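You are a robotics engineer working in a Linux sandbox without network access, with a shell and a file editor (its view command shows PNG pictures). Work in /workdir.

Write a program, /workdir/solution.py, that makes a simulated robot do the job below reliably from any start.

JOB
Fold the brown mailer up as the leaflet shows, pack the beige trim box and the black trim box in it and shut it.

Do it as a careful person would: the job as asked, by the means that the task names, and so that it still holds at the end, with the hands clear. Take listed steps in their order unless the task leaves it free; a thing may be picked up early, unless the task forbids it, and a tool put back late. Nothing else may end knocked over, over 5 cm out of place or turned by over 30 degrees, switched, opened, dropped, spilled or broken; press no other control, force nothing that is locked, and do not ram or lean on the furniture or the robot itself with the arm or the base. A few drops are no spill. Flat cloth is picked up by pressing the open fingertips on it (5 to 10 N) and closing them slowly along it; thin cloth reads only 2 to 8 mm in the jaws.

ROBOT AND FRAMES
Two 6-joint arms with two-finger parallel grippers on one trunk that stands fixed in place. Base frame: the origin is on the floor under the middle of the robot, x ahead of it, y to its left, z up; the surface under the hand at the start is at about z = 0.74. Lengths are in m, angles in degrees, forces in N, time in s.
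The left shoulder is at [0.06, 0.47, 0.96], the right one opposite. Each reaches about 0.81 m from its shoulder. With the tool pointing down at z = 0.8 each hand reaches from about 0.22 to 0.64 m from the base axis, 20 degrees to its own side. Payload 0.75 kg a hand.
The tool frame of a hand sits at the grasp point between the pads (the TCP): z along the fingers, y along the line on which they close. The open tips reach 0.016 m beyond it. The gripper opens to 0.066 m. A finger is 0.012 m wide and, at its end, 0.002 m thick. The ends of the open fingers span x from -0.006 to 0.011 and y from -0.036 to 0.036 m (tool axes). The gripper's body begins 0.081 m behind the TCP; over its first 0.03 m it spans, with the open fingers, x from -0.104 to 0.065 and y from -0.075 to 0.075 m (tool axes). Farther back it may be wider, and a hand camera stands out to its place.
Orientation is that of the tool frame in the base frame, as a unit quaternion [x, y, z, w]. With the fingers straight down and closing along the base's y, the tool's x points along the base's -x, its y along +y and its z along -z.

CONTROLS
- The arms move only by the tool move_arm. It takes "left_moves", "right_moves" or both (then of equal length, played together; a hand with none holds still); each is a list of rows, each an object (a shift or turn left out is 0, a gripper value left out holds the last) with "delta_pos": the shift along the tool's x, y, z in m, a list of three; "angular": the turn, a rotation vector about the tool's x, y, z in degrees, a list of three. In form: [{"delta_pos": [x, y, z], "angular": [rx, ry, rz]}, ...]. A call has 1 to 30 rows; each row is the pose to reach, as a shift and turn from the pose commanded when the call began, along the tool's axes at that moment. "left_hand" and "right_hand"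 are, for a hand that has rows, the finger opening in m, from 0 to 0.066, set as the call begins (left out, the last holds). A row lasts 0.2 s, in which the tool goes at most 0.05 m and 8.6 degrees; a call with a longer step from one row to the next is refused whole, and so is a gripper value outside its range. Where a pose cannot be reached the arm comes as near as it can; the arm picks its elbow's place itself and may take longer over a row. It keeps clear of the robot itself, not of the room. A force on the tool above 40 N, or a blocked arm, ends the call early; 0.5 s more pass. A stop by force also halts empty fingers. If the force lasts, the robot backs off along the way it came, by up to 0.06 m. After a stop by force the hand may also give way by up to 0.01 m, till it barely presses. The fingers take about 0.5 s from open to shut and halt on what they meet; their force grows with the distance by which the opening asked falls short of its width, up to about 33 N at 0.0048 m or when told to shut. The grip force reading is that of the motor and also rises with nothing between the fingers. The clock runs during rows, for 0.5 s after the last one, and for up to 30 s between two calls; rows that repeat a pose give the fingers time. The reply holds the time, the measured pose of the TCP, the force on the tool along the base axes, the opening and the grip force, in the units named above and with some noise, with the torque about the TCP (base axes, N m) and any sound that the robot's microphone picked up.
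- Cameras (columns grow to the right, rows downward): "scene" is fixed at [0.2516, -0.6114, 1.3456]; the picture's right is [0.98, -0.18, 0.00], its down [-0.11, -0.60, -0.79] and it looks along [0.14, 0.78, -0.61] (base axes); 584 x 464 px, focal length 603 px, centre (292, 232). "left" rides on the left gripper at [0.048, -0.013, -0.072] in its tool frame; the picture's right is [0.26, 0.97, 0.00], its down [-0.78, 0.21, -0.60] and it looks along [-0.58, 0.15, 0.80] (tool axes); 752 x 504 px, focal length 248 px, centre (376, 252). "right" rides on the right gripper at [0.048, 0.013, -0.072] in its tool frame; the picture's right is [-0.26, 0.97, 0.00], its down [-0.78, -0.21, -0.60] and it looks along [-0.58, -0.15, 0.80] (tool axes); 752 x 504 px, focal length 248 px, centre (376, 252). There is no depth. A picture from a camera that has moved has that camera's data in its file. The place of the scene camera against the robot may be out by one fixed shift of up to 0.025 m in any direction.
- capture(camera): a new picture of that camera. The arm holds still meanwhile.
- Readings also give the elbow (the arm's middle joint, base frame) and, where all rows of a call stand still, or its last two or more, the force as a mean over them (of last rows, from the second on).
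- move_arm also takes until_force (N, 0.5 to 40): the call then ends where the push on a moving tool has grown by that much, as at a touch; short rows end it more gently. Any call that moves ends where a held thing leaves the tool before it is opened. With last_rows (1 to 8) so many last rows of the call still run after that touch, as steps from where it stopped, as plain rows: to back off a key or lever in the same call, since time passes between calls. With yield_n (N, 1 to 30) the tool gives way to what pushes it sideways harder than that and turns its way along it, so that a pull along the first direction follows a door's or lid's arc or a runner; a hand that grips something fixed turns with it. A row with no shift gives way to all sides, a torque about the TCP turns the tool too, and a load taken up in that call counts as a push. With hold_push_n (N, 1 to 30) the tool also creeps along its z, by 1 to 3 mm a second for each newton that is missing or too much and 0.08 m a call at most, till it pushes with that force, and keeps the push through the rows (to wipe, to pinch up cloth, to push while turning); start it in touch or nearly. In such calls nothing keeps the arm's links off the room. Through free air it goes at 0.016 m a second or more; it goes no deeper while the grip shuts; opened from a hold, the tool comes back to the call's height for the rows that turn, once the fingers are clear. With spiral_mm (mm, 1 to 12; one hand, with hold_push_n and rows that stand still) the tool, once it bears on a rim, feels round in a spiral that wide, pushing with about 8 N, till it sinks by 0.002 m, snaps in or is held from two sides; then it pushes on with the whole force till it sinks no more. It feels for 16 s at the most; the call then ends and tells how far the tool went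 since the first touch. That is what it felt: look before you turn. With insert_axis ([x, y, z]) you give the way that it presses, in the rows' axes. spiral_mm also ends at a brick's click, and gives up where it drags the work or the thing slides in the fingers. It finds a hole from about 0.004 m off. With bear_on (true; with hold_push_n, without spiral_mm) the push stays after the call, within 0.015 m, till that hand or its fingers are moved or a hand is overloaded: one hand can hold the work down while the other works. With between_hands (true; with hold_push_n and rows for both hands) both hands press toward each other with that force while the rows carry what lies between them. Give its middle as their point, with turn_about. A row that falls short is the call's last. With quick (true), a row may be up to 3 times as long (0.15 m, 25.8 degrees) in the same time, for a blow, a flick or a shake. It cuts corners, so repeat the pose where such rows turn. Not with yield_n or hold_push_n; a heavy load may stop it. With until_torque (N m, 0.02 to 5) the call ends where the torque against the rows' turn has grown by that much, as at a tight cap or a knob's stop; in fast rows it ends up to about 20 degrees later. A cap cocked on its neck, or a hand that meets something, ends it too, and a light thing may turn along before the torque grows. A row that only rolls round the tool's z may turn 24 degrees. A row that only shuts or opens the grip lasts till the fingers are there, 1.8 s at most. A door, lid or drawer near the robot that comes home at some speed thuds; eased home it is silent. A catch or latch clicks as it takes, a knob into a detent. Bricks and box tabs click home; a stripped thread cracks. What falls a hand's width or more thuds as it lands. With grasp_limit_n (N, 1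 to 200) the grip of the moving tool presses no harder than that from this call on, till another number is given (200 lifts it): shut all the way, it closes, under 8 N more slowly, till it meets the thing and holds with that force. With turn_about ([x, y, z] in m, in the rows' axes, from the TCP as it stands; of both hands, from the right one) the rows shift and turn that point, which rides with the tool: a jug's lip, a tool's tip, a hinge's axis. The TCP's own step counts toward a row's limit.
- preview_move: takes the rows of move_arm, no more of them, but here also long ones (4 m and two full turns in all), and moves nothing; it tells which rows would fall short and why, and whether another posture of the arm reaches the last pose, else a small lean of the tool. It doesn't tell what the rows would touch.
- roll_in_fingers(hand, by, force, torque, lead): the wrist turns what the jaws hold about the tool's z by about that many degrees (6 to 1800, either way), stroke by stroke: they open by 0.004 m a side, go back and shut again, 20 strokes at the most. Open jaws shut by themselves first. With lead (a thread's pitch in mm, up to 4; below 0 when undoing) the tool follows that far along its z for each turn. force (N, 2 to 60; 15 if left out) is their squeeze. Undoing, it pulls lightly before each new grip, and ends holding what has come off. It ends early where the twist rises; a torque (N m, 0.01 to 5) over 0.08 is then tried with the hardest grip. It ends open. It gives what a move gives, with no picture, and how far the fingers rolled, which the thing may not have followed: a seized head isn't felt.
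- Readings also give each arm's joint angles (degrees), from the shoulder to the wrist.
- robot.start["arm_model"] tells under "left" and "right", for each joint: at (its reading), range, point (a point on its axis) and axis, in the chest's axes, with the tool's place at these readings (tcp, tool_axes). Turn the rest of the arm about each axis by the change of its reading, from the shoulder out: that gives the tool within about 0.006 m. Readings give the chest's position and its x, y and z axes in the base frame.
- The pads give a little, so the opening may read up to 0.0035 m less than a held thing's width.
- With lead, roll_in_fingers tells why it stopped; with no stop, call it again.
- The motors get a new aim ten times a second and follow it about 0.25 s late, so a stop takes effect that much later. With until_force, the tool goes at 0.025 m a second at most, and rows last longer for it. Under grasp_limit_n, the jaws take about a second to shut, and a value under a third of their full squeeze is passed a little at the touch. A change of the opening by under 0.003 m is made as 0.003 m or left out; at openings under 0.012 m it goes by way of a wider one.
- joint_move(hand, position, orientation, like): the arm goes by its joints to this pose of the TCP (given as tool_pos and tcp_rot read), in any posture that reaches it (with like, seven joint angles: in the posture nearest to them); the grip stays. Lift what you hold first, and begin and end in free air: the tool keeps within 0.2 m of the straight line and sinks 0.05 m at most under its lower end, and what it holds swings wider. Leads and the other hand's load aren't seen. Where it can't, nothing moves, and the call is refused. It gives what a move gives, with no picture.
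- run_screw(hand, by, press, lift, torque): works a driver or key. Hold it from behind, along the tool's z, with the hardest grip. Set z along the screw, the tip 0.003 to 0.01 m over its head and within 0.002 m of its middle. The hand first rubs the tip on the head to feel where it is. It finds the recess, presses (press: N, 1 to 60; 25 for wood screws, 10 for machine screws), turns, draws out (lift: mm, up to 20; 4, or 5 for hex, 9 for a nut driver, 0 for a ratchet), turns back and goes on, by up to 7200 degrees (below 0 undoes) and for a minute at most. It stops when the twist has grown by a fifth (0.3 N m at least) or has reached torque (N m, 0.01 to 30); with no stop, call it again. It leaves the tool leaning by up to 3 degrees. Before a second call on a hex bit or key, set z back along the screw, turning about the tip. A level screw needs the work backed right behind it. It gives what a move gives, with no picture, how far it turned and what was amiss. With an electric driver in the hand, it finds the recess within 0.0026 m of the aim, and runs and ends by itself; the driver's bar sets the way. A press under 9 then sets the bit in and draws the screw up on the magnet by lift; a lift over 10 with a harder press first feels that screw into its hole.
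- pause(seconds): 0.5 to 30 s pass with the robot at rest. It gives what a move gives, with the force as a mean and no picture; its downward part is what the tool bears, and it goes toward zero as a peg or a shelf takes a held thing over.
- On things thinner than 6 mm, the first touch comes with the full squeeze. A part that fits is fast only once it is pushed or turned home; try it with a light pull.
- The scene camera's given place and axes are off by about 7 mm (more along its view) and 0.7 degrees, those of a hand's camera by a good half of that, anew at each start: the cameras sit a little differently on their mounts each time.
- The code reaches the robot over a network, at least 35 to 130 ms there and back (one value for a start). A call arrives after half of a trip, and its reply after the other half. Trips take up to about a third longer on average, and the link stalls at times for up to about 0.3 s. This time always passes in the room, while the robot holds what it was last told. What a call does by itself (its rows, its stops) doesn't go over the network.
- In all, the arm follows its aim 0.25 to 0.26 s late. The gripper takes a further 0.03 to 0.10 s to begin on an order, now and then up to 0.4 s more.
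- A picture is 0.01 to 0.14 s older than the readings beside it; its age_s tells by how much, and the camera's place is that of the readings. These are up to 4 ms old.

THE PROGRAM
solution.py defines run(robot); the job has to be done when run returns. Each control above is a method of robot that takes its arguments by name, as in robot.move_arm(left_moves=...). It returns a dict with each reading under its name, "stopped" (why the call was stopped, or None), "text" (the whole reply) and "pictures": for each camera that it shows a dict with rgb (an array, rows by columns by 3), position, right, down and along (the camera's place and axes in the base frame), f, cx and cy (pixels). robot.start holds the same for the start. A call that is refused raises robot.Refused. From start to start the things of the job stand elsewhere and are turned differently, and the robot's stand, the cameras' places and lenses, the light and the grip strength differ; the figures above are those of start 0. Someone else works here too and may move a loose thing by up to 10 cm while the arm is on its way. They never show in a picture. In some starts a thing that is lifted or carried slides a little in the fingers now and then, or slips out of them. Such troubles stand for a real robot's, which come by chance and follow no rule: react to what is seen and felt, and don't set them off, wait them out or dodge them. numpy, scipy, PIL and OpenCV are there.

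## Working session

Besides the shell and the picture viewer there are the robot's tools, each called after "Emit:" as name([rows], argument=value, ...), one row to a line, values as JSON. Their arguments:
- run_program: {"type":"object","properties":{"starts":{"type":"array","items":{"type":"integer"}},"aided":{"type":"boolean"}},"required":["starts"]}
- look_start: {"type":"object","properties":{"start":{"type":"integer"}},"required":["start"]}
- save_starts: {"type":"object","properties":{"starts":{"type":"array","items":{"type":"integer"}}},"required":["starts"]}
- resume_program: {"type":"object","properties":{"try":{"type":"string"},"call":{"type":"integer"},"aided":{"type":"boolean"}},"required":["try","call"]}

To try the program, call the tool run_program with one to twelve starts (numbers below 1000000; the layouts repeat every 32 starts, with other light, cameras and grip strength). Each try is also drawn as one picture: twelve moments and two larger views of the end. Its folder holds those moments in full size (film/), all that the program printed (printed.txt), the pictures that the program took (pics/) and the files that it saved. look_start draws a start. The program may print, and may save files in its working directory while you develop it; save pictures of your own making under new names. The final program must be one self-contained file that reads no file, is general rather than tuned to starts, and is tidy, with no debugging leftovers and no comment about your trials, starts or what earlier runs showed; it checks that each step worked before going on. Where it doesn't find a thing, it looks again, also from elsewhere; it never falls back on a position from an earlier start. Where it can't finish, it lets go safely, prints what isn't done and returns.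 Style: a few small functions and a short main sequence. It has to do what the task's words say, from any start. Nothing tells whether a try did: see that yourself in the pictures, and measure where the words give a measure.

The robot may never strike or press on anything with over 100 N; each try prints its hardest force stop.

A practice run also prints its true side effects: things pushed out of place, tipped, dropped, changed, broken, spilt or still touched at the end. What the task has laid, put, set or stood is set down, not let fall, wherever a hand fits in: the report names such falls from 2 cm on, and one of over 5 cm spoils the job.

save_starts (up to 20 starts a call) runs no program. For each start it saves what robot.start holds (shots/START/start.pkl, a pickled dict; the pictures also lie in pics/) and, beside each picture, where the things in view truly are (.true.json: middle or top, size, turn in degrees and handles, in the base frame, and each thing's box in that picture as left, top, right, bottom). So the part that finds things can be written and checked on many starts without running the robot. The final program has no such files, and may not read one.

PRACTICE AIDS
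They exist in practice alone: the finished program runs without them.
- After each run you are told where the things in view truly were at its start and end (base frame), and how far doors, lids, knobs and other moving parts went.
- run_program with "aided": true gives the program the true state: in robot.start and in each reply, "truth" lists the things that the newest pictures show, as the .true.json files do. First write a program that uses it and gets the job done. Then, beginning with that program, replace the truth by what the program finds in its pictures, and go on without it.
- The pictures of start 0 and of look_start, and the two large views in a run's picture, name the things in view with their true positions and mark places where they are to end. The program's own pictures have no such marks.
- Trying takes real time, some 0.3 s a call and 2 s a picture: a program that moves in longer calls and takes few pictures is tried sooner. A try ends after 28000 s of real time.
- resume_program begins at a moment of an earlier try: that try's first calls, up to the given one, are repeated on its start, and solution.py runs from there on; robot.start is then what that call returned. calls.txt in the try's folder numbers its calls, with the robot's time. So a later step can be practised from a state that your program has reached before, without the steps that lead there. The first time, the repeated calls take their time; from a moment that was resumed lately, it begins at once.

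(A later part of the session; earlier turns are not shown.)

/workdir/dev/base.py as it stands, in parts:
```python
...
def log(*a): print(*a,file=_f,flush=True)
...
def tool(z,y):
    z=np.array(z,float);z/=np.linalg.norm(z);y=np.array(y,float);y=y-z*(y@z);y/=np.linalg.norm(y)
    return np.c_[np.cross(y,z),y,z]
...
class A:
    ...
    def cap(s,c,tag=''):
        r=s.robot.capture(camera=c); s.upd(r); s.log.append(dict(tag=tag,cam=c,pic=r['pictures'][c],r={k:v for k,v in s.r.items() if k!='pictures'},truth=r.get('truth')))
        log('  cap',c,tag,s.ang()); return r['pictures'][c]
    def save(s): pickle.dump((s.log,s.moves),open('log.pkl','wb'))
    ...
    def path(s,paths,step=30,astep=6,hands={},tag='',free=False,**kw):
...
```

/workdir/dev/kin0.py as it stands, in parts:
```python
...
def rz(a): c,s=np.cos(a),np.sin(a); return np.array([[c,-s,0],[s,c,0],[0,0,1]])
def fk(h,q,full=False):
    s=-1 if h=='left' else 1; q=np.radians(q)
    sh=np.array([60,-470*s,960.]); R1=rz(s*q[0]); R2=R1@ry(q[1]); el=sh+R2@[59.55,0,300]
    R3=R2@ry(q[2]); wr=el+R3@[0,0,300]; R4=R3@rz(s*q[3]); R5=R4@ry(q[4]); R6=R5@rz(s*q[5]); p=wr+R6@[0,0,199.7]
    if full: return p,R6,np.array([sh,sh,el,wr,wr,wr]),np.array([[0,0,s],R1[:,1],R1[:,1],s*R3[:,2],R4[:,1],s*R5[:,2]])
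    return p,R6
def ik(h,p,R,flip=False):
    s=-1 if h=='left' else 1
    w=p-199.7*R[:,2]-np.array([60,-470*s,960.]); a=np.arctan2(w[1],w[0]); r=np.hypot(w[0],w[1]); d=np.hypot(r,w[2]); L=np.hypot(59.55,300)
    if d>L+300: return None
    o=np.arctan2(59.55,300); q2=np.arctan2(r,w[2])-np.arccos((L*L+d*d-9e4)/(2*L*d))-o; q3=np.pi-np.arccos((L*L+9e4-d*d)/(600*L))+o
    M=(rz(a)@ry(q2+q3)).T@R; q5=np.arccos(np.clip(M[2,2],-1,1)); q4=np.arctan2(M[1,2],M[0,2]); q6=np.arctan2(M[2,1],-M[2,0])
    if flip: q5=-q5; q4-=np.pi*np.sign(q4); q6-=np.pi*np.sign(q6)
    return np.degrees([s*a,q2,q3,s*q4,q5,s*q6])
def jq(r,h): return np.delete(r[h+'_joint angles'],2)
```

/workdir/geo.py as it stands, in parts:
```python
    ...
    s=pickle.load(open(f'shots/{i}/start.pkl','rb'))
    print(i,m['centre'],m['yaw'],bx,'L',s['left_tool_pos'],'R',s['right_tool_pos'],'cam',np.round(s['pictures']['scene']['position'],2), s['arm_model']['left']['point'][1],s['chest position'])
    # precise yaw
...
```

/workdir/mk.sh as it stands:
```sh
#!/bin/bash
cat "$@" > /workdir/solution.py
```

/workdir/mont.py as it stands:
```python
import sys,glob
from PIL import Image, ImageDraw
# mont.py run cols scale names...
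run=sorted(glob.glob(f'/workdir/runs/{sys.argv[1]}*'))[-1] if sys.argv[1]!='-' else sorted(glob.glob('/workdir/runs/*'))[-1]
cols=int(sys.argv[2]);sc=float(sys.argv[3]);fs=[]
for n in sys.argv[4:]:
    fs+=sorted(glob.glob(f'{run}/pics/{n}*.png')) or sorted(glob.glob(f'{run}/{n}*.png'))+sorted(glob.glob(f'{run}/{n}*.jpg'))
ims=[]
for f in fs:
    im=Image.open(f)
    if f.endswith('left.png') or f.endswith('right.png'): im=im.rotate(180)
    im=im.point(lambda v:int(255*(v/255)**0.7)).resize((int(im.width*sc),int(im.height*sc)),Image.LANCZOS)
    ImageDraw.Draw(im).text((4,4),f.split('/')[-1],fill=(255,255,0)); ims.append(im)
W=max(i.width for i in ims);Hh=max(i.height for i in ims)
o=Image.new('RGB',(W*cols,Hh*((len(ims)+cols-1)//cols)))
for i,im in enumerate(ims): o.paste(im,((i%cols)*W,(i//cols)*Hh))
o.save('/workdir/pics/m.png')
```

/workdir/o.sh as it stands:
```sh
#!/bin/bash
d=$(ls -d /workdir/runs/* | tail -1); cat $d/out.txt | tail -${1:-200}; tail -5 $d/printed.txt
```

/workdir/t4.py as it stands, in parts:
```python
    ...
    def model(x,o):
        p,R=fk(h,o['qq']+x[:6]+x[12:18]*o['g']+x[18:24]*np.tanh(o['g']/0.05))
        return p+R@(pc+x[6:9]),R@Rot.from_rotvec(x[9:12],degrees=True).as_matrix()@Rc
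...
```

```bash
cd /workdir; ./o.sh | sed 's/err.*q5//' | cut -c1-170 | tail -34
```

```text
  cap right  rbe=36.5 M=358,-5,741 -96 t0
 r [144.3  78.8   3.2]  40 rbe=15.0 M=358,-5,741 -96 t0
pause 3 [-59.1  43.7   3.6] [145.   79.    1.6] rbe=15.0 M=358,-5,741 -96 t0
 r [131.5  84.5   1.2]  43 rbe=19.9 M=358,-5,742 -96 t0
to 45 r [117.8  81.5  18.1]  47 rbe=46.9 M=359,-5,741 -96 t0
back r [141.2  79.4   6. ]  42 rbe=20.7 M=359,-5,741 -96 t0
to 60 r [108.   82.3  28.4]  48 rbe=63.2 M=359,-6,741 -95 t0
back r [140.8  79.3   5.6]  42 rbe=29.8 M=359,-6,741 -95 t0
to 60 r [107.4  83.3  28.4]  49 rbe=63.8 M=359,-6,741 -95 t0
pause 10 [-59.5  44.9   3.2] [105.9  83.5  28. ] rbe=65.3 M=359,-6,741 -95 t0
back r [140.7  78.7   4.4]  42 rbe=36.5 M=359,-6,741 -95 t0
to 90 r [89.4 82.1 33.4]  52 rbe=90.8 M=360,-6,741 -95 t0
back r [139.7  78.9   5.2]  42 rbe=44.4 M=360,-6,741 -95 t0
to 90 r [88.9 82.8 33.5]  52 rbe=91.4 M=360,-6,741 -95 t0
pause 10 [-59.5  43.9   3.2] [87.6 83.1 33. ] rbe=93.7 M=360,-6,741 -95 t0
back r [140.6  79.3   4.4]  42 rbe=54.1 M=360,-6,741 -95 t0
to 90 r [88.7 82.6 33.9]  52 rbe=92.1 M=360,-6,742 -95 t0
pause 30 [-58.2  44.    3.7] [86.2 82.2 33.5] rbe=96.1 M=360,-6,741 -95 t0
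back r [139.4  79.    5.6]  42 rbe=55.9 M=360,-7,741 -95 t0
to 120 r [70.9 83.3 28.8]  53 rbe=123.2 M=360,-7,741 -95 t0
back r [140.1  79.4   3.9]  42 rbe=63.7 M=360,-7,741 -95 t0
to 150 r [57.8 83.4 15.6]  54 rbe=154.5 M=360,-7,741 -95 t0
back r [140.2  79.6   3.9]  42 rbe=79.6 M=360,-7,741 -95 t0
to 165 r [56.  83.5 13.2]  54 rbe=160.0 M=360,-7,741 -95 t0
to 165 r [53.  83.6  7.4]  54 rbe=169.1 M=360,-7,741 -95 t0
back r [140.3  79.7   5.2]  42 rbe=91.4 M=360,-7,741 -95 t0
to 165 r [55.5 83.6 14.2]  54 rbe=158.2 M=360,-7,741 -95 t0
to 165 r [52.6 84.7  7.9]  54 rbe=169.8 M=360,-7,741 -95 t0
pause 20 [-59.   44.3   3.8] [50.5 84.3  7.4] rbe=171.3 M=360,-7,741 -95 t0
back r [140.4  80.6   5.2]  42 rbe=98.3 M=360,-7,741 -95 t0
pause 3 [-59.3  44.    2.8] [140.5  79.3   5.7] rbe=98.3 M=360,-7,741 -95 t0
pause 30 [-58.7  44.8   3.4] [140.3  80.8   9.5] rbe=98.3 M=360,-7,741 -95 t0
pause 30 [-58.4  43.7   3.4] [139.8  80.3  11.2] rbe=98.3 M=361,-7,741 -95 t0
  cap scene  rbe=98.3 M=361,-7,741 -95 t0
```

```bash
cd /workdir; cat > dev/e6.py <<'E'
def run(robot):
    a=A(robot)
    pic=robot.start['pictures']['scene']; log(pic['position'],pic['along'])
    a.off={h:np.zeros(3) for h in H}
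    # the right camera looks at the left hand
    RL0=tool([0,-0.2,-1],[1,0,0])
    for k,(yl,op) in enumerate((([1,0,0],66),([1,0,0],0),([0,1,0],0),([0,1,0],66))):
        RL=tool([0,0,-1],yl)
        a.path({'left':[([340,130,850],RL)],'right':[([340,-90,880],tool([0,0.55,-1],[-1,0,0]))]},hands={'left':op,'right':66},free=True)
        a.cap('right'); a.cap('scene')
    a.save()
E
./mk.sh dev/kin0.py dev/base.py dev/e6.py
```

```text
(no output)
```

Emit:
run_program(starts=[18])

```text
start 18: the program crashed; ended at 4 s after 1 calls; force stops 0; side effects: none; picture: runs/017_start18/film.png
truly, at the start (base frame, m): brown mailer middle [0.35, 0.003, 0.741], turned -99.0 degrees; trim box middle [0.355, -0.294, 0.75], turned -82.0 degrees; brown mailer inside top [0.354, 0.003, 0.743], turned -99.0 degrees; trim box middle [0.471, -0.305, 0.75], turned 148.0 degrees; brown mailer front wall middle [0.265, 0.017, 0.741], turned to 0.0 degrees (shut 90.0, open 0.0); brown mailer back wall middle [0.434, -0.01, 0.741], turned to -0.0 degrees (shut 90.0, open 0.0); brown mailer left outer wall middle [0.368, 0.122, 0.741], turned to -0.0 degrees (shut 90.0, open 0.0); brown mailer right outer wall middle [0.331, -0.115, 0.741], turned to -0.0 degrees (shut 90.0, open 0.0); brown mailer left front ear middle [0.283, 0.124, 0.741], turned to -0.0 degrees (shut 90.0, open 0.0); brown mailer left back ear middle [0.449, 0.098, 0.741], turned to 0.0 degrees (shut 90.0, open 0.0); brown mailer right front ear middle [0.25, -0.091, 0.741], turned to -0.0 degrees (shut 90.0, open 0.0); brown mailer right back ear middle [0.416, -0.117, 0.741], turned to 0.0 degrees (shut 90.0, open 0.0); brown mailer left wall top middle [0.373, 0.156, 0.741],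 turned to 0.0 degrees (shut 90.0, open 0.0); brown mailer right wall top middle [0.326, -0.15, 0.741], turned to 0.0 degrees (shut 90.0, open 0.0); brown mailer lid middle [0.517, -0.023, 0.741], turned to -0.0 degrees (shut 90.0, open 0.0); brown mailer left inner wall middle [0.379, 0.19, 0.741], turned to 0.0 degrees (shut 90.0, open 0.0)
truly, at the end (base frame, m): brown mailer middle [0.35, 0.003, 0.741], turned -99.0 degrees; trim box middle [0.355, -0.294, 0.75], turned -82.0 degrees; brown mailer inside top [0.354, 0.003, 0.743], turned -99.0 degrees; trim box middle [0.471, -0.305, 0.75], turned 148.0 degrees; brown mailer left outer wall middle [0.368, 0.122, 0.741], turned to -0.0 degrees (shut 90.0, open 0.0); brown mailer left wall top middle [0.373, 0.156, 0.741], turned to 0.0 degrees (shut 90.0, open 0.0); brown mailer left front ear middle [0.283, 0.124, 0.741], turned to -0.0 degrees (shut 90.0, open 0.0); brown mailer left inner wall middle [0.379, 0.19, 0.741], turned to 0.0 degrees (shut 90.0, open 0.0); brown mailer right outer wall middle [0.331, -0.115, 0.741], turned to -0.0 degrees (shut 90.0, open 0.0); brown mailer right wall top middle [0.326, -0.15, 0.741], turned to 0.0 degrees (shut 90.0, open 0.0); brown mailer right back ear middle [0.416, -0.117, 0.741], turned to 0.0 degrees (shut 90.0, open 0.0); brown mailer left back ear middle [0.449, 0.098, 0.741], turned to 0.0 degrees (shut 90.0, open 0.0); brown mailer right front ear middle [0.25, -0.091, 0.741], turned to -0.0 degrees (shut 90.0, open 0.0); brown mailer right inner wall middle [0.32, -0.183, 0.741], turned to 0.0 degrees (shut 90.0, open 0.0); brown mailer front wall middle [0.265, 0.017, 0.741], turned to 0.0 degrees (shut 90.0, open 0.0); brown mailer back wall middle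 [0.434, -0.01, 0.741], turned to -0.0 degrees (shut 90.0, open 0.0)
truly, parts that move: brown mailer front wall turns from 90 (shut) to 0 (open) degrees: 0 at the start, 0 to 0 on the way, 0 at the end; brown mailer back wall turns from 90 (shut) to 0 (open) degrees: -0 at the start, -0 to -0 on the way, -0 at the end; brown mailer left outer wall turns from 90 (shut) to 0 (open) degrees: -0 at the start, -0 to -0 on the way, -0 at the end; brown mailer right outer wall turns from 90 (shut) to 0 (open) degrees: -0 at the start, -0 to -0 on the way, -0 at the end; brown mailer left front ear turns from 90 (shut) to 0 (open) degrees: -0 at the start, -0 to -0 on the way, -0 at the end; brown mailer left back ear turns from 90 (shut) to 0 (open) degrees: 0 at the start, 0 to 0 on the way, 0 at the end; brown mailer right front ear turns from 90 (shut) to 0 (open) degrees: -0 at the start, -0 to -0 on the way, -0 at the end; brown mailer right back ear turns from 90 (shut) to 0 (open) degrees: 0 at the start, 0 to 0 on the way, 0 at the end
Traceback (most recent call last):
  File "solution.py", line 124, in run
    a.path({'left':[([340,130,850],RL)],'right':[([340,-90,880],tool([0,0.55,-1],[-1,0,0]))]},hands={'left':op,'right':66},free=True)
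    ~~~~~~^^^^^^^^^^^^^^^^^^^^^^^^^^^^^^^^^^^^^^^^^^^^^^^^^^^^^^^^^^^^^^^^^^^^^^^^^^^^^^^^^^^^^^^^^^^^^^^^^^^^^^^^^^^^^^^^^^^^^^^^^^^
  File "solution.py", line 91, in path
    log(tag,h[0],s.loc(s.tip(h)),'err',np.round(s.Rm().T@(s.tip(h)-s.ctip(h)),1),'F',np.round(s.Rm().T@s.r[h+'_wrist_force']),'q5',round(s.q[h][4]),*extra,s.ang())
                 ~~~~~^^^^^^^^^^
  File "solution.py", line 113, in loc
    def loc(s,p): return np.round(s.Rm().T@(p-s.c()),1)
                                  ~~~~^^
  File "solution.py", line 111, in Rm
    def Rm(s): return rz(np.radians(s.T['brown mailer']['yaw']))
                                    ~~~^^^^^^^^^^^^^^^^
KeyError: 'brown mailer'
```

```bash
cd /workdir; ./o.sh | cut -c1-170 | tail -34; ls runs/017*/pics
```

```text
[0.36 0.54 1.46] [ 0.07 -0.7  -0.71]
                                  ~~~~^^
  File "solution.py", line 111, in Rm
    def Rm(s): return rz(np.radians(s.T['brown mailer']['yaw']))
                                    ~~~^^^^^^^^^^^^^^^^
KeyError: 'brown mailer'
000_left.json
000_left.png
000_right.json
000_right.png
000_scene.json
000_scene.png
```

Emit:
run_program(starts=[18], aided=true)

```text
start 18: the program ran to its end; ended at 12 s after 12 calls; force stops 0; side effects: none; picture: runs/018_start18/film.png
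truly, at the start (base frame, m): brown mailer middle [0.35, 0.003, 0.741], turned -99.0 degrees; trim box middle [0.355, -0.294, 0.75], turned -82.0 degrees; brown mailer inside top [0.354, 0.003, 0.743], turned -99.0 degrees; trim box middle [0.471, -0.305, 0.75], turned 148.0 degrees; brown mailer front wall middle [0.265, 0.017, 0.741], turned to 0.0 degrees (shut 90.0, open 0.0); brown mailer back wall middle [0.434, -0.01, 0.741], turned to -0.0 degrees (shut 90.0, open 0.0); brown mailer left outer wall middle [0.368, 0.122, 0.741], turned to -0.0 degrees (shut 90.0, open 0.0); brown mailer right outer wall middle [0.331, -0.115, 0.741], turned to -0.0 degrees (shut 90.0, open 0.0); brown mailer left front ear middle [0.283, 0.124, 0.741], turned to -0.0 degrees (shut 90.0, open 0.0); brown mailer left back ear middle [0.449, 0.098, 0.741], turned to 0.0 degrees (shut 90.0, open 0.0); brown mailer right front ear middle [0.25, -0.091, 0.741], turned to -0.0 degrees (shut 90.0, open 0.0); brown mailer right back ear middle [0.416, -0.117, 0.741], turned to 0.0 degrees (shut 90.0, open 0.0); brown mailer left wall top middle [0.373, 0.156, 0.741], turned to 0.0 degrees (shut 90.0, open 0.0); brown mailer right wall top middle [0.326, -0.15, 0.741], turned to 0.0 degrees (shut 90.0, open 0.0); brown mailer lid middle [0.517, -0.023, 0.741], turned to -0.0 degrees (shut 90.0, open 0.0); brown mailer left inner wall middle [0.379, 0.19, 0.741], turned to 0.0 degrees (shut 90.0, open 0.0)
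truly, at the end (base frame, m): brown mailer middle [0.35, 0.003, 0.741], turned -99.0 degrees; trim box middle [0.355, -0.294, 0.75], turned -82.0 degrees; brown mailer inside top [0.354, 0.003, 0.743], turned -99.0 degrees; trim box middle [0.471, -0.305, 0.75], turned 148.0 degrees; brown mailer left outer wall middle [0.368, 0.122, 0.741], turned to -0.0 degrees (shut 90.0, open 0.0); brown mailer left wall top middle [0.373, 0.156, 0.741], turned to 0.0 degrees (shut 90.0, open 0.0); brown mailer left front ear middle [0.283, 0.124, 0.741], turned to -0.0 degrees (shut 90.0, open 0.0); brown mailer left inner wall middle [0.379, 0.19, 0.741], turned to 0.0 degrees (shut 90.0, open 0.0); brown mailer right outer wall middle [0.331, -0.115, 0.741], turned to -0.0 degrees (shut 90.0, open 0.0); brown mailer right wall top middle [0.326, -0.15, 0.741], turned to 0.0 degrees (shut 90.0, open 0.0); brown mailer right back ear middle [0.416, -0.117, 0.741], turned to 0.0 degrees (shut 90.0, open 0.0); brown mailer left back ear middle [0.449, 0.098, 0.741], turned to 0.0 degrees (shut 90.0, open 0.0); brown mailer right front ear middle [0.25, -0.091, 0.741], turned to -0.0 degrees (shut 90.0, open 0.0); brown mailer right inner wall middle [0.32, -0.183, 0.741], turned to 0.0 degrees (shut 90.0, open 0.0); brown mailer front wall middle [0.265, 0.017, 0.741], turned to 0.0 degrees (shut 90.0, open 0.0); brown mailer back wall middle [0.434, -0.01, 0.741], turned to -0.0 degrees (shut 90.0, open 0.0)
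truly, parts that move: brown mailer front wall turns from 90 (shut) to 0 (open) degrees: 0 at the start, 0 to 0 on the way, 0 at the end; brown mailer back wall turns from 90 (shut) to 0 (open) degrees: -0 at the start, -0 to -0 on the way, -0 at the end; brown mailer left outer wall turns from 90 (shut) to 0 (open) degrees: -0 at the start, -0 to -0 on the way, -0 at the end; brown mailer right outer wall turns from 90 (shut) to 0 (open) degrees: -0 at the start, -0 to -0 on the way, -0 at the end; brown mailer left front ear turns from 90 (shut) to 0 (open) degrees: -0 at the start, -0 to -0 on the way, -0 at the end; brown mailer left back ear turns from 90 (shut) to 0 (open) degrees: 0 at the start, 0 to 0 on the way, 0 at the end; brown mailer right front ear turns from 90 (shut) to 0 (open) degrees: -0 at the start, -0 to -0 on the way, -0 at the end; brown mailer right back ear turns from 90 (shut) to 0 (open) degrees: 0 at the start, 0 to 0 on the way, 0 at the end
```

```bash
cd /workdir; ./o.sh | cut -c1-170 | tail -14; python3 mont.py - 4 0.6 00[1-9] 01
```

```text
  cap right   M=350,3,741 -99 t0
  cap scene   M=350,3,741 -99 t0
 l [-124.2  -29.3  112.2] err [-0.3  0.4  2.2] F [-1. -3. -3.] q5 61  M=350,3,741 -99 t0
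 r [ 94.3   5.  138.5] err [ 0.9  0.3 -1.5] F [ 6. -4.  2.] q5 35  M=350,3,741 -99 t0
  cap right   M=350,3,741 -99 t0
  cap scene   M=350,3,741 -99 t0
 l [-124.9  -28.8  108.9] err [-1.   1.  -1.1] F [-1. -1.  1.] q5 61  M=350,3,741 -99 t0
 r [ 93.1   5.1 138.6] err [-0.3  0.4 -1.4] F [-5.  4. -2.] q5 35  M=350,3,741 -99 t0
  cap right   M=350,3,741 -99 t0
  cap scene   M=350,3,741 -99 t0
 l [-124.7  -29.3  110.2] err [-0.8  0.5  0.2] F [-5. -4.  1.] q5 61  M=350,3,741 -99 t0
 r [ 93.7   4.1 137.9] err [ 0.3 -0.6 -2.1] F [-6.  4. -2.] q5 35  M=350,3,741 -99 t0
  cap right   M=350,3,741 -99 t0
  cap scene   M=350,3,741 -99 t0
```

View /workdir/pics/m.png

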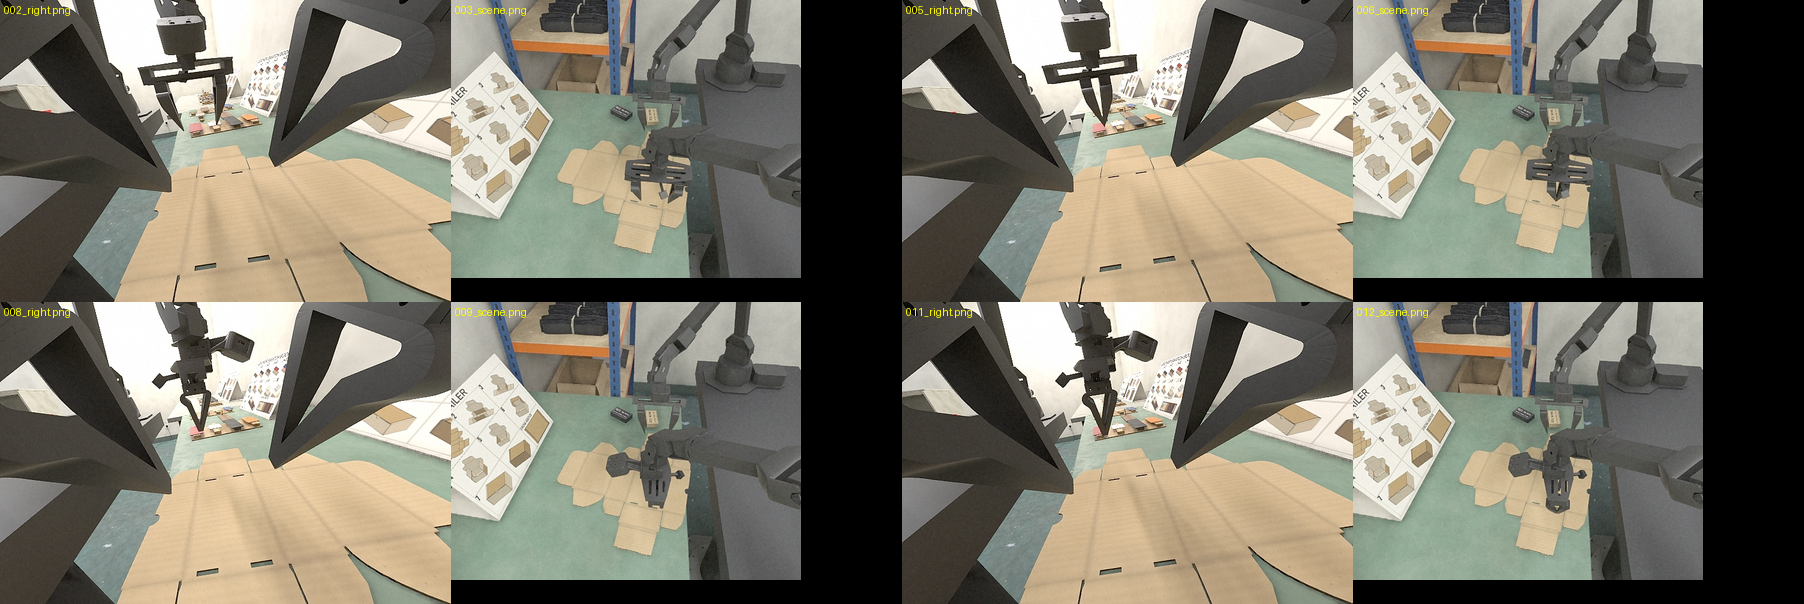

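```bash
cd /workdir; cat > t7.py <<'E'
import sys; sys.path.insert(0,'dev')
from kin0 import *
import pickle,cv2,glob
OFF={'left':np.array([1.87,0.27,0.16,-3.36,-1.91,1.22]),'right':np.array([-2.45,0.58,-1.35,4.23,3.96,-1.21])}
L,_=pickle.load(open(glob.glob('runs/018*/log.pkl')[0],'rb'))
outs=[]
for e,ax in zip([l for l in L if l['cam']=='right'],(1,1,0,0)):
    r=e['r'];pic=e['pic']
    p,R=fk('right',jq(r,'right')+OFF['right']); p0=np.array(r['right_tool_pos'])*1000;R0=Rot.from_quat(r['right_tcp_rot']).as_matrix()
    Rc=R@R0.T@np.c_[pic['right'],pic['down'],pic['along']]; c=p+R@R0.T@(np.array(pic['position'])*1000-p0)
    pl,Rl=fk('left',jq(r,'left')+OFF['left'])
    S=2.4; a,z=np.meshgrid(np.arange(-120,90,1/S),np.arange(-200,30,1/S)); Pt=np.zeros(a.shape+(3,)); Pt[...,ax]=a;Pt[...,2]=z
    q=((Pt@Rl.T+pl)-c)@Rc
    im=cv2.remap(pic['rgb'],(pic['f']*q[...,0]/q[...,2]+pic['cx']-.5).astype('f4'),(pic['f']*q[...,1]/q[...,2]+pic['cy']-.5).astype('f4'),cv2.INTER_CUBIC)
    im=(255*(im/255)**0.55).astype('u1')
    for v in range(-120,90,20):
        x=int((v+120)*S); cv2.line(im,(x,0),(x,999),(255,0,0) if v==0 else (0,120,255),1); cv2.putText(im,str(v),(x+2,12),0,.35,(255,0,0))
    for v in range(-200,30,20):
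        x=int((v+200)*S); cv2.line(im,(0,x),(999,x),(255,0,0) if v==0 else (0,120,255),1); cv2.putText(im,str(v),(2,x-2),0,.35,(255,0,0))
    outs.append(im); print(Rl.T@(c-pl))
cv2.imwrite('pics/m.png',np.hstack(outs[:3])[...,::-1])
E
python3 t7.py
```

```text
[-298.33386247   -7.91661021  -70.26187314]
[-298.17800267  -10.1063178   -66.91806789]
[  13.8263916  -297.49505648  -70.21589367]
[  15.22533348 -297.76416005  -69.44029207]
```

View /workdir/pics/m.png

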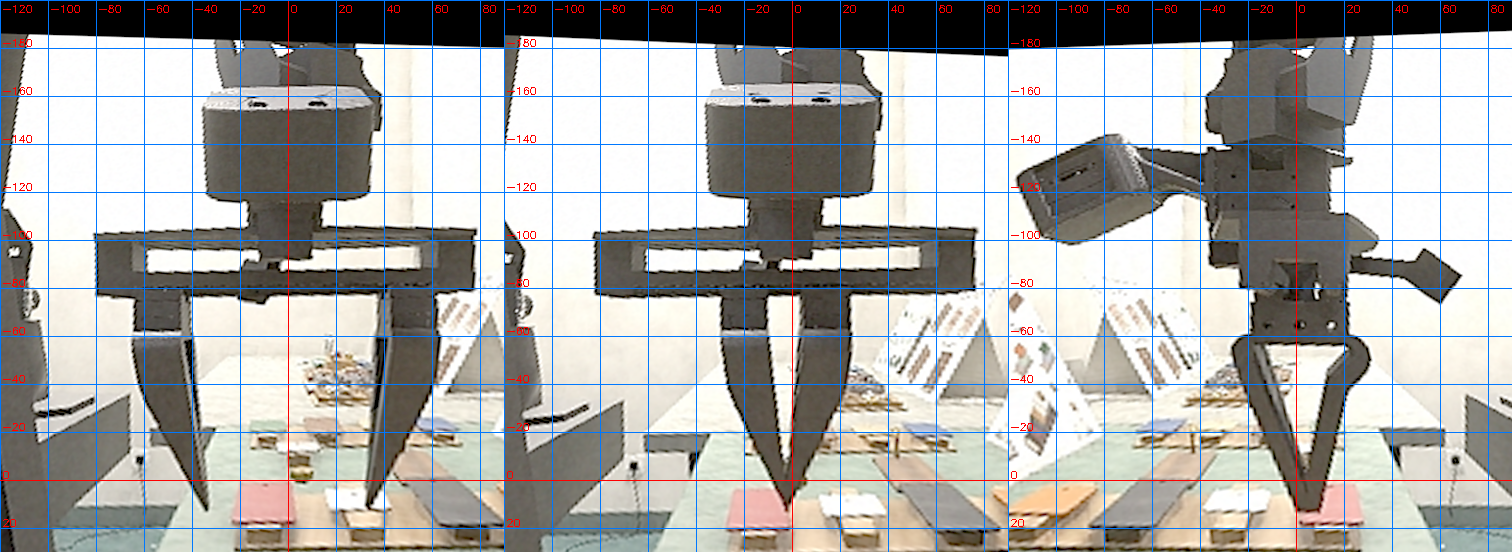

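```bash
cd /workdir; cat > dev/model.py <<'E'
TH=2.6
def mirror(half): return half+[(-u,v) for u,v in half[::-1]]
PANELS={'base':(None,None,0,mirror([(88.2,54.1),(88.2,-54.1)])),
 'front':('base',(0,-1),54.1,mirror([(85,-54.1),(85,-116.5),(9.5,-116.5),(8.2,-111.7),(4.7,-108.3)])),
 'back':('base',(0,1),54.1,mirror([(85,117.1),(85,54.1)])),
 'lid':('back',(0,1),117.1,mirror([(77,221.7),(77,117.1)])),
 'tuck':('lid',(0,1),221.7,mirror([(50,279),(58.5,277.3),(66,272.4),(70.8,265.3),(72.5,257),(72.5,221.7)]))}
for n,s in (('L',-1),('R',1)):
    def side(pts,t=1): return [(s*u,t*v) for u,v in pts][::s*t]
    ear=[(85,115),(108,114),(133.5,99.5),(133.5,61),(130,57),(85,57)]
    PANELS['wing'+n]=('lid',(s,0),77,side([(77,215),(130,196),(130,165),(122.5,152.5),(112,140.5),(101,130),(89,122.5),(77,119)]))
    PANELS['fear'+n]=('front',(s,0),85,side(ear,-1)); PANELS['bear'+n]=('back',(s,0),85,side(ear))
    PANELS['outer'+n]=('base',(s,0),88.2,side([(88.2,55),(151.3,55),(151.3,-55),(88.2,-55)]))
    PANELS['top'+n]=('outer'+n,(s,0),151.3,side([(151.3,51.5),(158,51.5),(158,-51.5),(151.3,-51.5)]))
    h=[(158,51.5),(217.5,48),(217.5,39),(221,37),(221,20),(217.5,18)]
    PANELS['inner'+n]=('top'+n,(s,0),158,side(h+[(u,-v) for u,v in h[::-1]]))
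def frames(ang):
    F={}
    for n,(par,e,d,_) in PANELS.items():
        if par is None: F[n]=(np.eye(3),np.zeros(3)); continue
        h=np.array([e[0]*d,e[1]*d,TH/2]); R=Rot.from_rotvec(np.array([e[1],-e[0],0])*ang.get(n,0),degrees=True).as_matrix()
        Rp,tp=F[par]; F[n]=(Rp@R,tp+Rp@(h-R@h))
    return F
E
cat > dev/clear.py <<'E'
from scipy.spatial import cKDTree
import cv2
def _prism(secs,step=4):
    out=[]
    for (z0,*a),(z1,*b) in zip(secs,secs[1:]):
        for t in np.linspace(0,1,int(abs(z1-z0)/step)+2):
            x0,x1,y0,y1=np.array(a)*(1-t)+np.array(b)*t; xs=np.linspace(x0,x1,int(abs(x1-x0)/step)+2); ys=np.linspace(y0,y1,int(abs(y1-y0)/step)+2)
            X,Y=np.meshgrid(xs,ys); m=np.ones(X.shape,bool)
            if 0<t<1: m[1:-1,1:-1]=0
            out.append(np.c_[X[m],Y[m],X[m]*0+z0+(z1-z0)*t])
    return np.vstack(out)
FING=_prism([(16,-3.5,8.5,0,2),(-40,-21,25,5,24),(-60,-26,28,6,27),(-81,-18,20,6,26)],3)
PARTS={'rail':_prism([(-81,-28,28,-76,76),(-105,-28,28,-76,76)]),'body':_prism([(-105,-38,22,-25,25),(-165,-38,25,-32,32),(-225,-25,25,-35,35)]),
 'd405':_prism([(-98,-104,-80,-25,25),(-122,-112,-40,-25,25),(-142,-85,-40,-25,25)])}
CAM=_prism([(-72,50,62,-10,10),(-84,25,67,-12,12),(-95,25,58,-12,12)])
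def handpts(h,p,R,g,q=None):
    d={k:v for k,v in PARTS.items()}; d['cam']=CAM+[0,-13 if h=='left' else 13,0]
    d['f+']=FING+[0,g/2,0]; d['f-']=d['f+']*[1,-1,1]
    d={k:v@R.T+p for k,v in d.items()}
    if q is not None:
        J=fk(h,q,True)[2]; a,b=J[2],J[3]; t=np.linspace(0,1,40)[:,None]; ax=(b-a)/300; n1=np.cross(ax,[0,0,1]); n1/=np.linalg.norm(n1); n2=np.cross(ax,n1)
        d['arm']=np.vstack([a+(b-a)*t+28*(np.cos(f)*n1+np.sin(f)*n2) for f in np.arange(0,6.28,.4)])
    return d
_PP={}
for n,(_,_,_,poly) in PANELS.items():
    poly=np.array(poly,'f4'); g=np.mgrid[poly[:,0].min():poly[:,0].max():3,poly[:,1].min():poly[:,1].max():3].reshape(2,-1).T
    g=[q for q in g if cv2.pointPolygonTest(poly,tuple(map(float,q)),False)>0]
    for a,b in zip(poly,np.roll(poly,-1,0)): g+=list(np.linspace(a,b,int(np.linalg.norm(b-a)/2)+2))
    _PP[n]=np.c_[np.array(g),np.full(len(g),TH/2)]
def clearance(hands,c,Rm,ang,lim=12):
    F=frames(ang); names=[];pts=[]
    for n,(R,t) in F.items(): pts.append((_PP[n]@R.T+t)@Rm.T+c); names+=[n]*len(_PP[n])
    T=cKDTree(np.vstack(pts)); out={}
    for h,d in hands.items():
        for k,v in d.items():
            dd,i=T.query(v,distance_upper_bound=lim+1.3)
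            for j in np.where(np.isfinite(dd))[0]:
                key=f'{h[0]}.{k}/{names[i[j]]}'; out[key]=min(out.get(key,99),dd[j]-1.3)
            if k[0]!='f' and v[:,2].min()-740<lim: out[f'{h[0]}.{k}/table']=v[:,2].min()-740
            t=np.linalg.norm(np.maximum(v[:,[0,2]]-[170,840],0),axis=1).min()
            if t<25: out[f'{h[0]}.{k}/trunk']=t
    if len(hands)==2:
        for k,v in hands['left'].items():
            T=cKDTree(v)
            for m,w in hands['right'].items():
                t=T.query(w,distance_upper_bound=30)[0].min()
                if t<30: out[f'l.{k}/r.{m}']=t
    return out
E
cat > dev/base.py <<'E'
import numpy as np, pickle, cv2
np.set_printoptions(suppress=True,precision=2,linewidth=200)
H=('left','right')
_f=open('out.txt','w')
def log(*a): print(*a,file=_f,flush=True)
def fmt(v,n=0): return '('+' '.join(f'{x:.{n}f}' for x in v)+')'
def pose(r,h): return np.array(r[h+'_tool_pos'])*1000, Rot.from_quat(r[h+'_tcp_rot']).as_matrix()
def tool(z,y):
    z=np.array(z,float);z/=np.linalg.norm(z);y=np.array(y,float);y=y-z*(y@z);y/=np.linalg.norm(y)
    return np.c_[np.cross(y,z),y,z]
def cs(a): return np.cos(np.radians(a)),np.sin(np.radians(a))
def rv(R): return Rot.from_matrix(R).as_rotvec(degrees=True)
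def vr(v): return Rot.from_rotvec(v,degrees=True).as_matrix()
TIP=np.array([2.5,0,16])
BAND=np.array([.08,.52,.38,.15,.2,.3]); KP=np.array([43,265,227,10,37,10.4])
OFF={'left':np.array([1.87,0.27,0.16,-3.36,-1.91,1.22]),'right':np.array([-2.45,0.58,-1.35,4.23,3.96,-1.21])}
SHORT={'front wall':'front','back wall':'back','lid':'lid','tuck flap':'tuck'}
for n,s_ in (('left','L'),('right','R')):
    for k,v in {'front ear':'fear','back ear':'bear','outer wall':'outer','wall top':'top','inner wall':'inner','lid wing':'wing'}.items(): SHORT[n+' '+k]=v+s_
Z3=np.zeros(3)
def bend(h,q,pt,F):
    _,_,o,ax=fk(h,q,True); return np.degrees(np.cross(ax,pt-o)@F/1000/KP)
class A:
    def __init__(s,robot):
        s.robot=robot; s.r=robot.start; s.log=[]
        s.cmd={h:pose(s.r,h) for h in H}; s.off={h:TIP for h in H}
        s.aim={h:s.true(h) for h in H}; s.dir={h:np.zeros(6) for h in H}; s.q={h:jq(s.r,h) for h in H}; s.F={h:Z3 for h in H}; s.b={h:np.zeros(6) for h in H}
        s.T={}; s.A={}; s.shown={}; s.upd(s.r); s.bias={h:np.zeros(6) for h in H}; s.n=0
    def sync(s):
        for h in H:
            t=pose(s.r,h); s.r=s.robot.joint_move(hand=h,position=s.r[h+'_tool_pos'],orientation=s.r[h+'_tcp_rot'],like=s.r[h+'_joint angles']); s.cmd[h]=t
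    def true(s,h): return fk(h,jq(s.r,h)+OFF[h])
    def upd(s,r):
        for t in r.get('truth',[]):
            s.T[t['name']]=t
            if 'now' in t: s.A[SHORT[t['name'][13:]]]=t['now']
    def ang(s,full=False):
        m=s.T['brown mailer']; now=dict(s.A,M='%d,%d,%d/%d'%(*np.round(np.array(m['centre'])*1000),m['yaw'])+(' t%d'%m['tilt'] if m['tilt'] else ''))
        o=[f'{k}={v if k=="M" else round(v)}' for k,v in now.items() if (v!=s.shown.get(k) if k=='M' else abs(v-(0 if full else s.shown.get(k,0)))>0.9)]
        s.shown.update({k:v for k,v in now.items() if any(x.startswith(k+'=') for x in o)}); return ' '.join(o)
    def near(s,lim=4):
        c=clearance({h:handpts(h,*s.true(h),s.r[h+'_opening']*1000,jq(s.r,h)+OFF[h]) for h in H},s.c(),s.Rm(),s.A,lim)
        return ' '.join(f'{k}:{v:.0f}' for k,v in c.items() if not(k.endswith('/base') and k[2]=='f'))
    def cap(s,c,tag=''):
        r=s.robot.capture(camera=c); s.upd(r); s.n+=1; s.log.append(dict(tag=tag,cam=c,pic=r['pictures'][c],r={k:v for k,v in s.r.items() if k!='pictures'},truth=r.get('truth')))
        log(f'#{s.n} cap',c,tag,s.ang()); return r['pictures'][c]
    def save(s): pickle.dump(s.log,open('log.pkl','wb'))
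    def pause(s,t):
        s.r=s.robot.pause(seconds=t); s.n+=1; s.upd(s.r); log(f'#{s.n} pause',t,s.ang())
    def path(s,paths,step=30,astep=6,hands={},tag='',free=False,quiet=False,**kw):
        if free:
            paths={h:v+v[-1:] for h,v in paths.items()}
            for h in paths: s.q[h]=jq(s.r,h)
        n=len(next(iter(paths.values()))); rows={h:[] for h in paths}
        prev={h:(s.ctip(h),s.aim[h][1],s.F[h]) for h in paths}
        for i in range(n):
            tg={h:(np.array(paths[h][i][0],float),paths[h][i][1],np.array(paths[h][i][2],float) if len(paths[h][i])>2 else Z3) for h in paths}
            k=int(max(max(1,np.ceil(np.linalg.norm(tg[h][0]-prev[h][0])/step-1e-6),np.ceil(np.linalg.norm(rv(prev[h][1].T@tg[h][1]))/astep-1e-6),np.ceil(np.linalg.norm(tg[h][2]-prev[h][2])/3-1e-6)) for h in paths))
            for h in paths:
                v=rv(prev[h][1].T@tg[h][1])
                for j in range(1,k+1):
                    R=prev[h][1]@vr(v*j/k); pt=prev[h][0]+(tg[h][0]-prev[h][0])*j/k; p=pt-R@s.off[h]; F=prev[h][2]+(tg[h][2]-prev[h][2])*j/k
                    qs=[ik(h,p,R,f) for f in (0,1)]
                    if qs[0] is None: log('UNREACH',h,p); s.save(); raise SystemExit
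                    q=min(qs,key=lambda q:abs(q-OFF[h]-s.q[h]).sum())-OFF[h]; b=bend(h,q+OFF[h],pt,F)
                    s.dir[h]=np.clip(s.dir[h]+(q-s.q[h]+(b-s.b[h]))/0.15,-1,1); s.q[h]=q; s.b[h]=b
                    rows[h].append((fk(h,q-s.bias[h]+BAND*s.dir[h]+b),(p,R),F))
            prev=tg
        N=len(next(iter(rows.values())))
        for i in range(0,N,30):
            a={}
            for h in paths:
                p0,R0=s.cmd[h]
                a[h+'_moves']=[dict(delta_pos=list(R0.T@(p-p0)/1000),angular=list(rv(R0.T@R))) for (p,R),_,_ in rows[h][i:i+30]]
                if h in hands: a[h+'_hand']=hands[h]/1000
            s.r=s.robot.move_arm(**a,**kw); s.upd(s.r); s.n+=1
            extra=[l for l in s.r['text'].split('\n') if not any(l.startswith(p) for p in ('t:','left_','right_','chest','left joints','right joints','stops so'))]
            for h in paths:
                s.cmd[h],s.aim[h],s.F[h]=rows[h][i:i+30][-1]
                if not quiet or extra: log(f'#{s.n}',tag,h[0],fmt(s.loc(s.tip(h))),'e'+fmt(s.Rm().T@(s.tip(h)-s.ctip(h))),'F'+fmt(s.Rm().T@s.r[h+'_wrist_force']),*(['g%.1f'%(s.r[h+'_opening']*1000)] if h in hands else []),*(['q'+fmt(s.q[h][3:])] if abs(s.q[h][4])<15 or abs(s.q[h][5])>155 else []),*extra,s.ang(),'|',s.near() if h==list(paths)[-1] else '')
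                if 'short' in s.r['text']: log(s.q[h]); s.save(); raise SystemExit
                if s.r['stopped']: s.cmd[h]=pose(s.r,h); s.aim[h]=s.true(h); s.q[h]=jq(s.r,h); s.F[h]=Z3
            if s.r['stopped']: break
        if free and not s.r['stopped']:
            for h in paths: s.bias[h]+=0.7*np.clip(jq(s.r,h)-s.q[h],-1,1)
        return s.r
    def go(s,h,p,R=None,hand=None,F=Z3,**kw):
        return s.path({h:[(p,s.aim[h][1] if R is None else R,F)]},hands={} if hand is None else {h:hand},**kw)
    def to(s,h,p,R=None,hand=None,tol=1.5,**kw):
        s.go(h,p,R,hand,free=True,quiet=True,**kw)
        for i in range(2):
            if np.linalg.norm(s.tip(h)-p)<tol: break
            s.go(h,p,free=True,quiet=True)
    def tip(s,h):
        q,Q=s.true(h); return q+Q@s.off[h]
    def ctip(s,h):
        q,Q=s.aim[h]; return q+Q@s.off[h]
    def Rm(s): return rz(np.radians(s.T['brown mailer']['yaw']))
    def c(s): return np.r_[np.array(s.T['brown mailer']['centre'][:2])*1000,740]
    def loc(s,p): return np.round(s.Rm().T@(p-s.c()),1)
    def P(s,u,v,w): return s.c()+s.Rm()@[u,v,w]
    def D(s,u,v,w): return s.Rm()@[u,v,w]
E
cat > mk.sh <<'E'
#!/bin/bash
cd /workdir; cat dev/kin0.py dev/model.py dev/clear.py dev/base.py "$@" > solution.py
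E
cat > dev/e7.py <<'E'
def run(robot):
    a=A(robot); P,D=a.P,a.D
    RL=tool(D(0.45,0.0,-1),D(-1,0,0)); RR=tool(D(-0.22,0.05,-1),D(0,-1,0))
    a.off['right']=np.array([2.5,33,16])
    a.path({'left':[(P(-45,-5,100),RL)],'right':[(P(70,-115,100),RR)]},hands={'left':0.0,'right':66},free=True)
    a.to('left',P(-45,-5,40));a.to('left',P(-45,-5,12)); a.go('left',P(-45,-5,3),step=3,F=[0,0,-12])
    a.go('left',a.ctip('left')+[30,0,0],step=10,F=[2,0,-5]); a.go('left',a.tip('left'),F=[0,0,-12])
    a.to('right',P(45,-124,40));a.to('right',P(45,-124,12)); a.go('right',P(45,-124,0),step=3,F=[0,0,-2])
    def at(th,r,N=0): c,s=cs(th); return P(45,-54.1-r*c,r*s),RR,D(0,c*N,-s*N)
    a.path({'right':[at(0,62.4),at(0,62.4,5),at(10,62.4,5),at(20,62.4,5),at(35,62.4,5),at(50,62.4,4)]})
    a.path({'right':[at(45,70),at(20,72),at(10,66)]})
    a.path({'right':[at(t,50) for t in range(15,121,15)]})
    a.cap('right')
    a.path({'left':[(P(-50,10,60),RL),(P(-150,30,100),RL)]})
    a.path({'right':[at(t,50) for t in range(125,161,5)]}); a.pause(5); a.cap('scene')
    a.path({'right':[at(t,50) for t in range(160,70,-5)]})
    a.go('right',P(60,-75,100)); a.cap('scene')
    a.save()
E
./mk.sh dev/e7.py
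```

```text
(no output)
```

Emit:
run_program(starts=[18], aided=true)

```text
start 18: the program ran to its end; ended at 39 s after 23 calls; force stops 0; side effects: none; picture: runs/019_start18/film.png
truly, at the start (base frame, m): brown mailer middle [0.35, 0.003, 0.741], turned -99.0 degrees; trim box middle [0.355, -0.294, 0.75], turned -82.0 degrees; brown mailer inside top [0.354, 0.003, 0.743], turned -99.0 degrees; trim box middle [0.471, -0.305, 0.75], turned 148.0 degrees; brown mailer front wall middle [0.265, 0.017, 0.741], turned to 0.0 degrees (shut 90.0, open 0.0); brown mailer back wall middle [0.434, -0.01, 0.741], turned to -0.0 degrees (shut 90.0, open 0.0); brown mailer left outer wall middle [0.368, 0.122, 0.741], turned to -0.0 degrees (shut 90.0, open 0.0); brown mailer right outer wall middle [0.331, -0.115, 0.741], turned to -0.0 degrees (shut 90.0, open 0.0); brown mailer left front ear middle [0.283, 0.124, 0.741], turned to -0.0 degrees (shut 90.0, open 0.0); brown mailer left back ear middle [0.449, 0.098, 0.741], turned to 0.0 degrees (shut 90.0, open 0.0); brown mailer right front ear middle [0.25, -0.091, 0.741], turned to -0.0 degrees (shut 90.0, open 0.0); brown mailer right back ear middle [0.416, -0.117, 0.741], turned to 0.0 degrees (shut 90.0, open 0.0); brown mailer left wall top middle [0.373, 0.156, 0.741], turned to 0.0 degrees (shut 90.0, open 0.0); brown mailer right wall top middle [0.326, -0.15, 0.741], turned to 0.0 degrees (shut 90.0, open 0.0); brown mailer lid middle [0.517, -0.023, 0.741], turned to -0.0 degrees (shut 90.0, open 0.0); brown mailer left inner wall middle [0.379, 0.19, 0.741], turned to 0.0 degrees (shut 90.0, open 0.0)
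truly, at the end (base frame, m): brown mailer middle [0.385, 0.005, 0.741], turned -93.0 degrees; trim box middle [0.355, -0.294, 0.75], turned -82.0 degrees; brown mailer inside top [0.389, 0.005, 0.743], turned -93.0 degrees; trim box middle [0.471, -0.305, 0.75], turned 148.0 degrees; brown mailer left wall top middle [0.395, 0.16, 0.742], turned to -0.0 degrees (shut 90.0, open 0.0); brown mailer left inner wall middle [0.397, 0.194, 0.742], turned to -0.0 degrees (shut 90.0, open 0.0); brown mailer left outer wall middle [0.393, 0.125, 0.742], turned to 0.0 degrees (shut 90.0, open 0.0); brown mailer right front ear middle [0.295, -0.098, 0.742], turned to 0.0 degrees (shut 90.0, open 0.0); brown mailer right outer wall middle [0.378, -0.114, 0.742], turned to 0.0 degrees (shut 90.0, open 0.0); brown mailer left back ear middle [0.476, 0.109, 0.742], turned to 0.0 degrees (shut 90.0, open 0.0); brown mailer front wall middle [0.3, 0.01, 0.742], turned to 0.5 degrees (shut 90.0, open 0.0); brown mailer right wall top middle [0.376, -0.149, 0.742], turned to -0.0 degrees (shut 90.0, open 0.0); brown mailer left front ear middle [0.308, 0.119, 0.742], turned to 0.0 degrees (shut 90.0, open 0.0); brown mailer right inner wall middle [0.374, -0.183, 0.742], turned to -0.0 degrees (shut 90.0, open 0.0); brown mailer right back ear middle [0.463, -0.108, 0.742], turned to 0.0 degrees (shut 90.0, open 0.0); brown mailer back wall middle [0.471, 0.0, 0.742], turned to 0.0 degrees (shut 90.0, open 0.0)
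truly, parts that move: brown mailer front wall turns from 90 (shut) to 0 (open) degrees: 0 at the start, 0 to 0.5 on the way, 0.5 at the end; brown mailer back wall turns from 90 (shut) to 0 (open) degrees: -0 at the start, -0 to -0 on the way, 0 at the end; brown mailer left outer wall turns from 90 (shut) to 0 (open) degrees: -0 at the start, -0 to -0 on the way, 0 at the end; brown mailer right outer wall turns from 90 (shut) to 0 (open) degrees: -0 at the start, -0 to -0 on the way, 0 at the end; brown mailer left front ear turns from 90 (shut) to 0 (open) degrees: -0 at the start, -0 to -0 on the way, 0 at the end; brown mailer left back ear turns from 90 (shut) to 0 (open) degrees: 0 at the start, 0 to 0 on the way, 0 at the end; brown mailer right front ear turns from 90 (shut) to 0 (open) degrees: -0 at the start, -0 to -0 on the way, 0 at the end; brown mailer right back ear turns from 90 (shut) to 0 (open) degrees: 0 at the start, 0 to 0 on the way, 0 at the end
```

```bash
cd /workdir; ./o.sh | cut -c1-220
```

```text
#1  l (-44 -7 102) e(1 -2 2) F(1 1 4) g0.0 M=350,3,741/-99 | 
#1  r (73 -113 97) e(3 2 -3) F(7 -1 1) g66.0  | 
#6  l (-50 -8 2) e(-5 -3 -1) F(-2 -3 18)  | 
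#7  l (-51 -3 3) e(-1 -1 -0) F(-3 -9 6) M=374,-1,741/-102 | 
#8  l (-52 -3 3) e(-1 0 0) F(3 3 12)  | 
#12  r (48 -122 -2) e(3 2 -2) F(-1 -0 6)  | r.rail/trunk:19 r.f-/front:-0
#13  r (47 -99 40) e(11 15 -8) F(-1 -0 -4) M=388,4,741/-93 | 
#14  r (46 -119 12) e(1 0 0) F(4 -3 3)  | l.rail/r.d405:24
#15  r (44 -30 45) e(-1 -1 2) F(7 -5 1)  | 
#16 cap right  
#17  l (-148 31 98) e(1 -2 -2) F(5 8 -4) M=385,5,741/-93 | 
#18  r (43 -9 18) e(-2 -2 1) F(8 -6 2)  | 
#19 pause 5 
#20 cap scene  
#21  r (47 -66 44) e(2 1 -5) F(-8 6 -5)  | 
#22  r (60 -76 95) e(-0 -1 -5) F(-8 5 -3)  | 
#23 cap scene  
```

```bash
cd /workdir; cat > dev/e7.py <<'E'
def run(robot):
    a=A(robot); P,D=a.P,a.D
    RL=tool(D(0.45,0.0,-1),D(-1,0,0)); RR=tool(D(-0.22,0.15,-1),D(0,-1,-0.15))
    a.off['right']=np.array([2.5,33,16])
    a.path({'left':[(P(-30,-5,100),RL)],'right':[(P(70,-115,100),RR)]},hands={'left':0.0,'right':66},free=True)
    a.to('left',P(-30,-5,40));a.to('left',P(-30,-5,12)); a.go('left',P(-30,-5,1),step=3); a.go('left',P(-30,-5,3),F=[0,0,-5])
    a.go('left',a.ctip('left')+[45,0,0],step=10,F=[2,0,-5]); a.go('left',a.tip('left'),F=[0,0,-20])
    a.to('right',P(25,-124,40));a.to('right',P(25,-124,12)); a.go('right',P(25,-124,0),step=3)
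    def at(th,r,N=0,u=45): c,s=cs(th); return P(u,-54.1-r*c,r*s),RR,D(0,c*N,-s*N)
    a.path({'right':[at(t,62.4,N,25) for t,N in ((0,0),(0,4),(10,4),(20,4),(35,4),(50,4))]})
    a.cap('right')
    a.path({'right':[at(45,70),at(20,72),at(10,66)]})
    for k in range(15,121,30): a.path({'right':[at(t,50) for t in (k,k+15)]})
    a.cap('right')
    a.path({'left':[(P(-50,10,60),RL),(P(-150,30,100),RL)]})
    a.path({'right':[at(t,50) for t in range(125,161,5)]}); a.pause(5); a.cap('scene')
    a.path({'right':[at(t,50) for t in range(160,70,-5)]})
    a.go('right',P(60,-75,100)); a.cap('scene')
    a.save()
E
./mk.sh dev/e7.py
```

```text
(no output)
```

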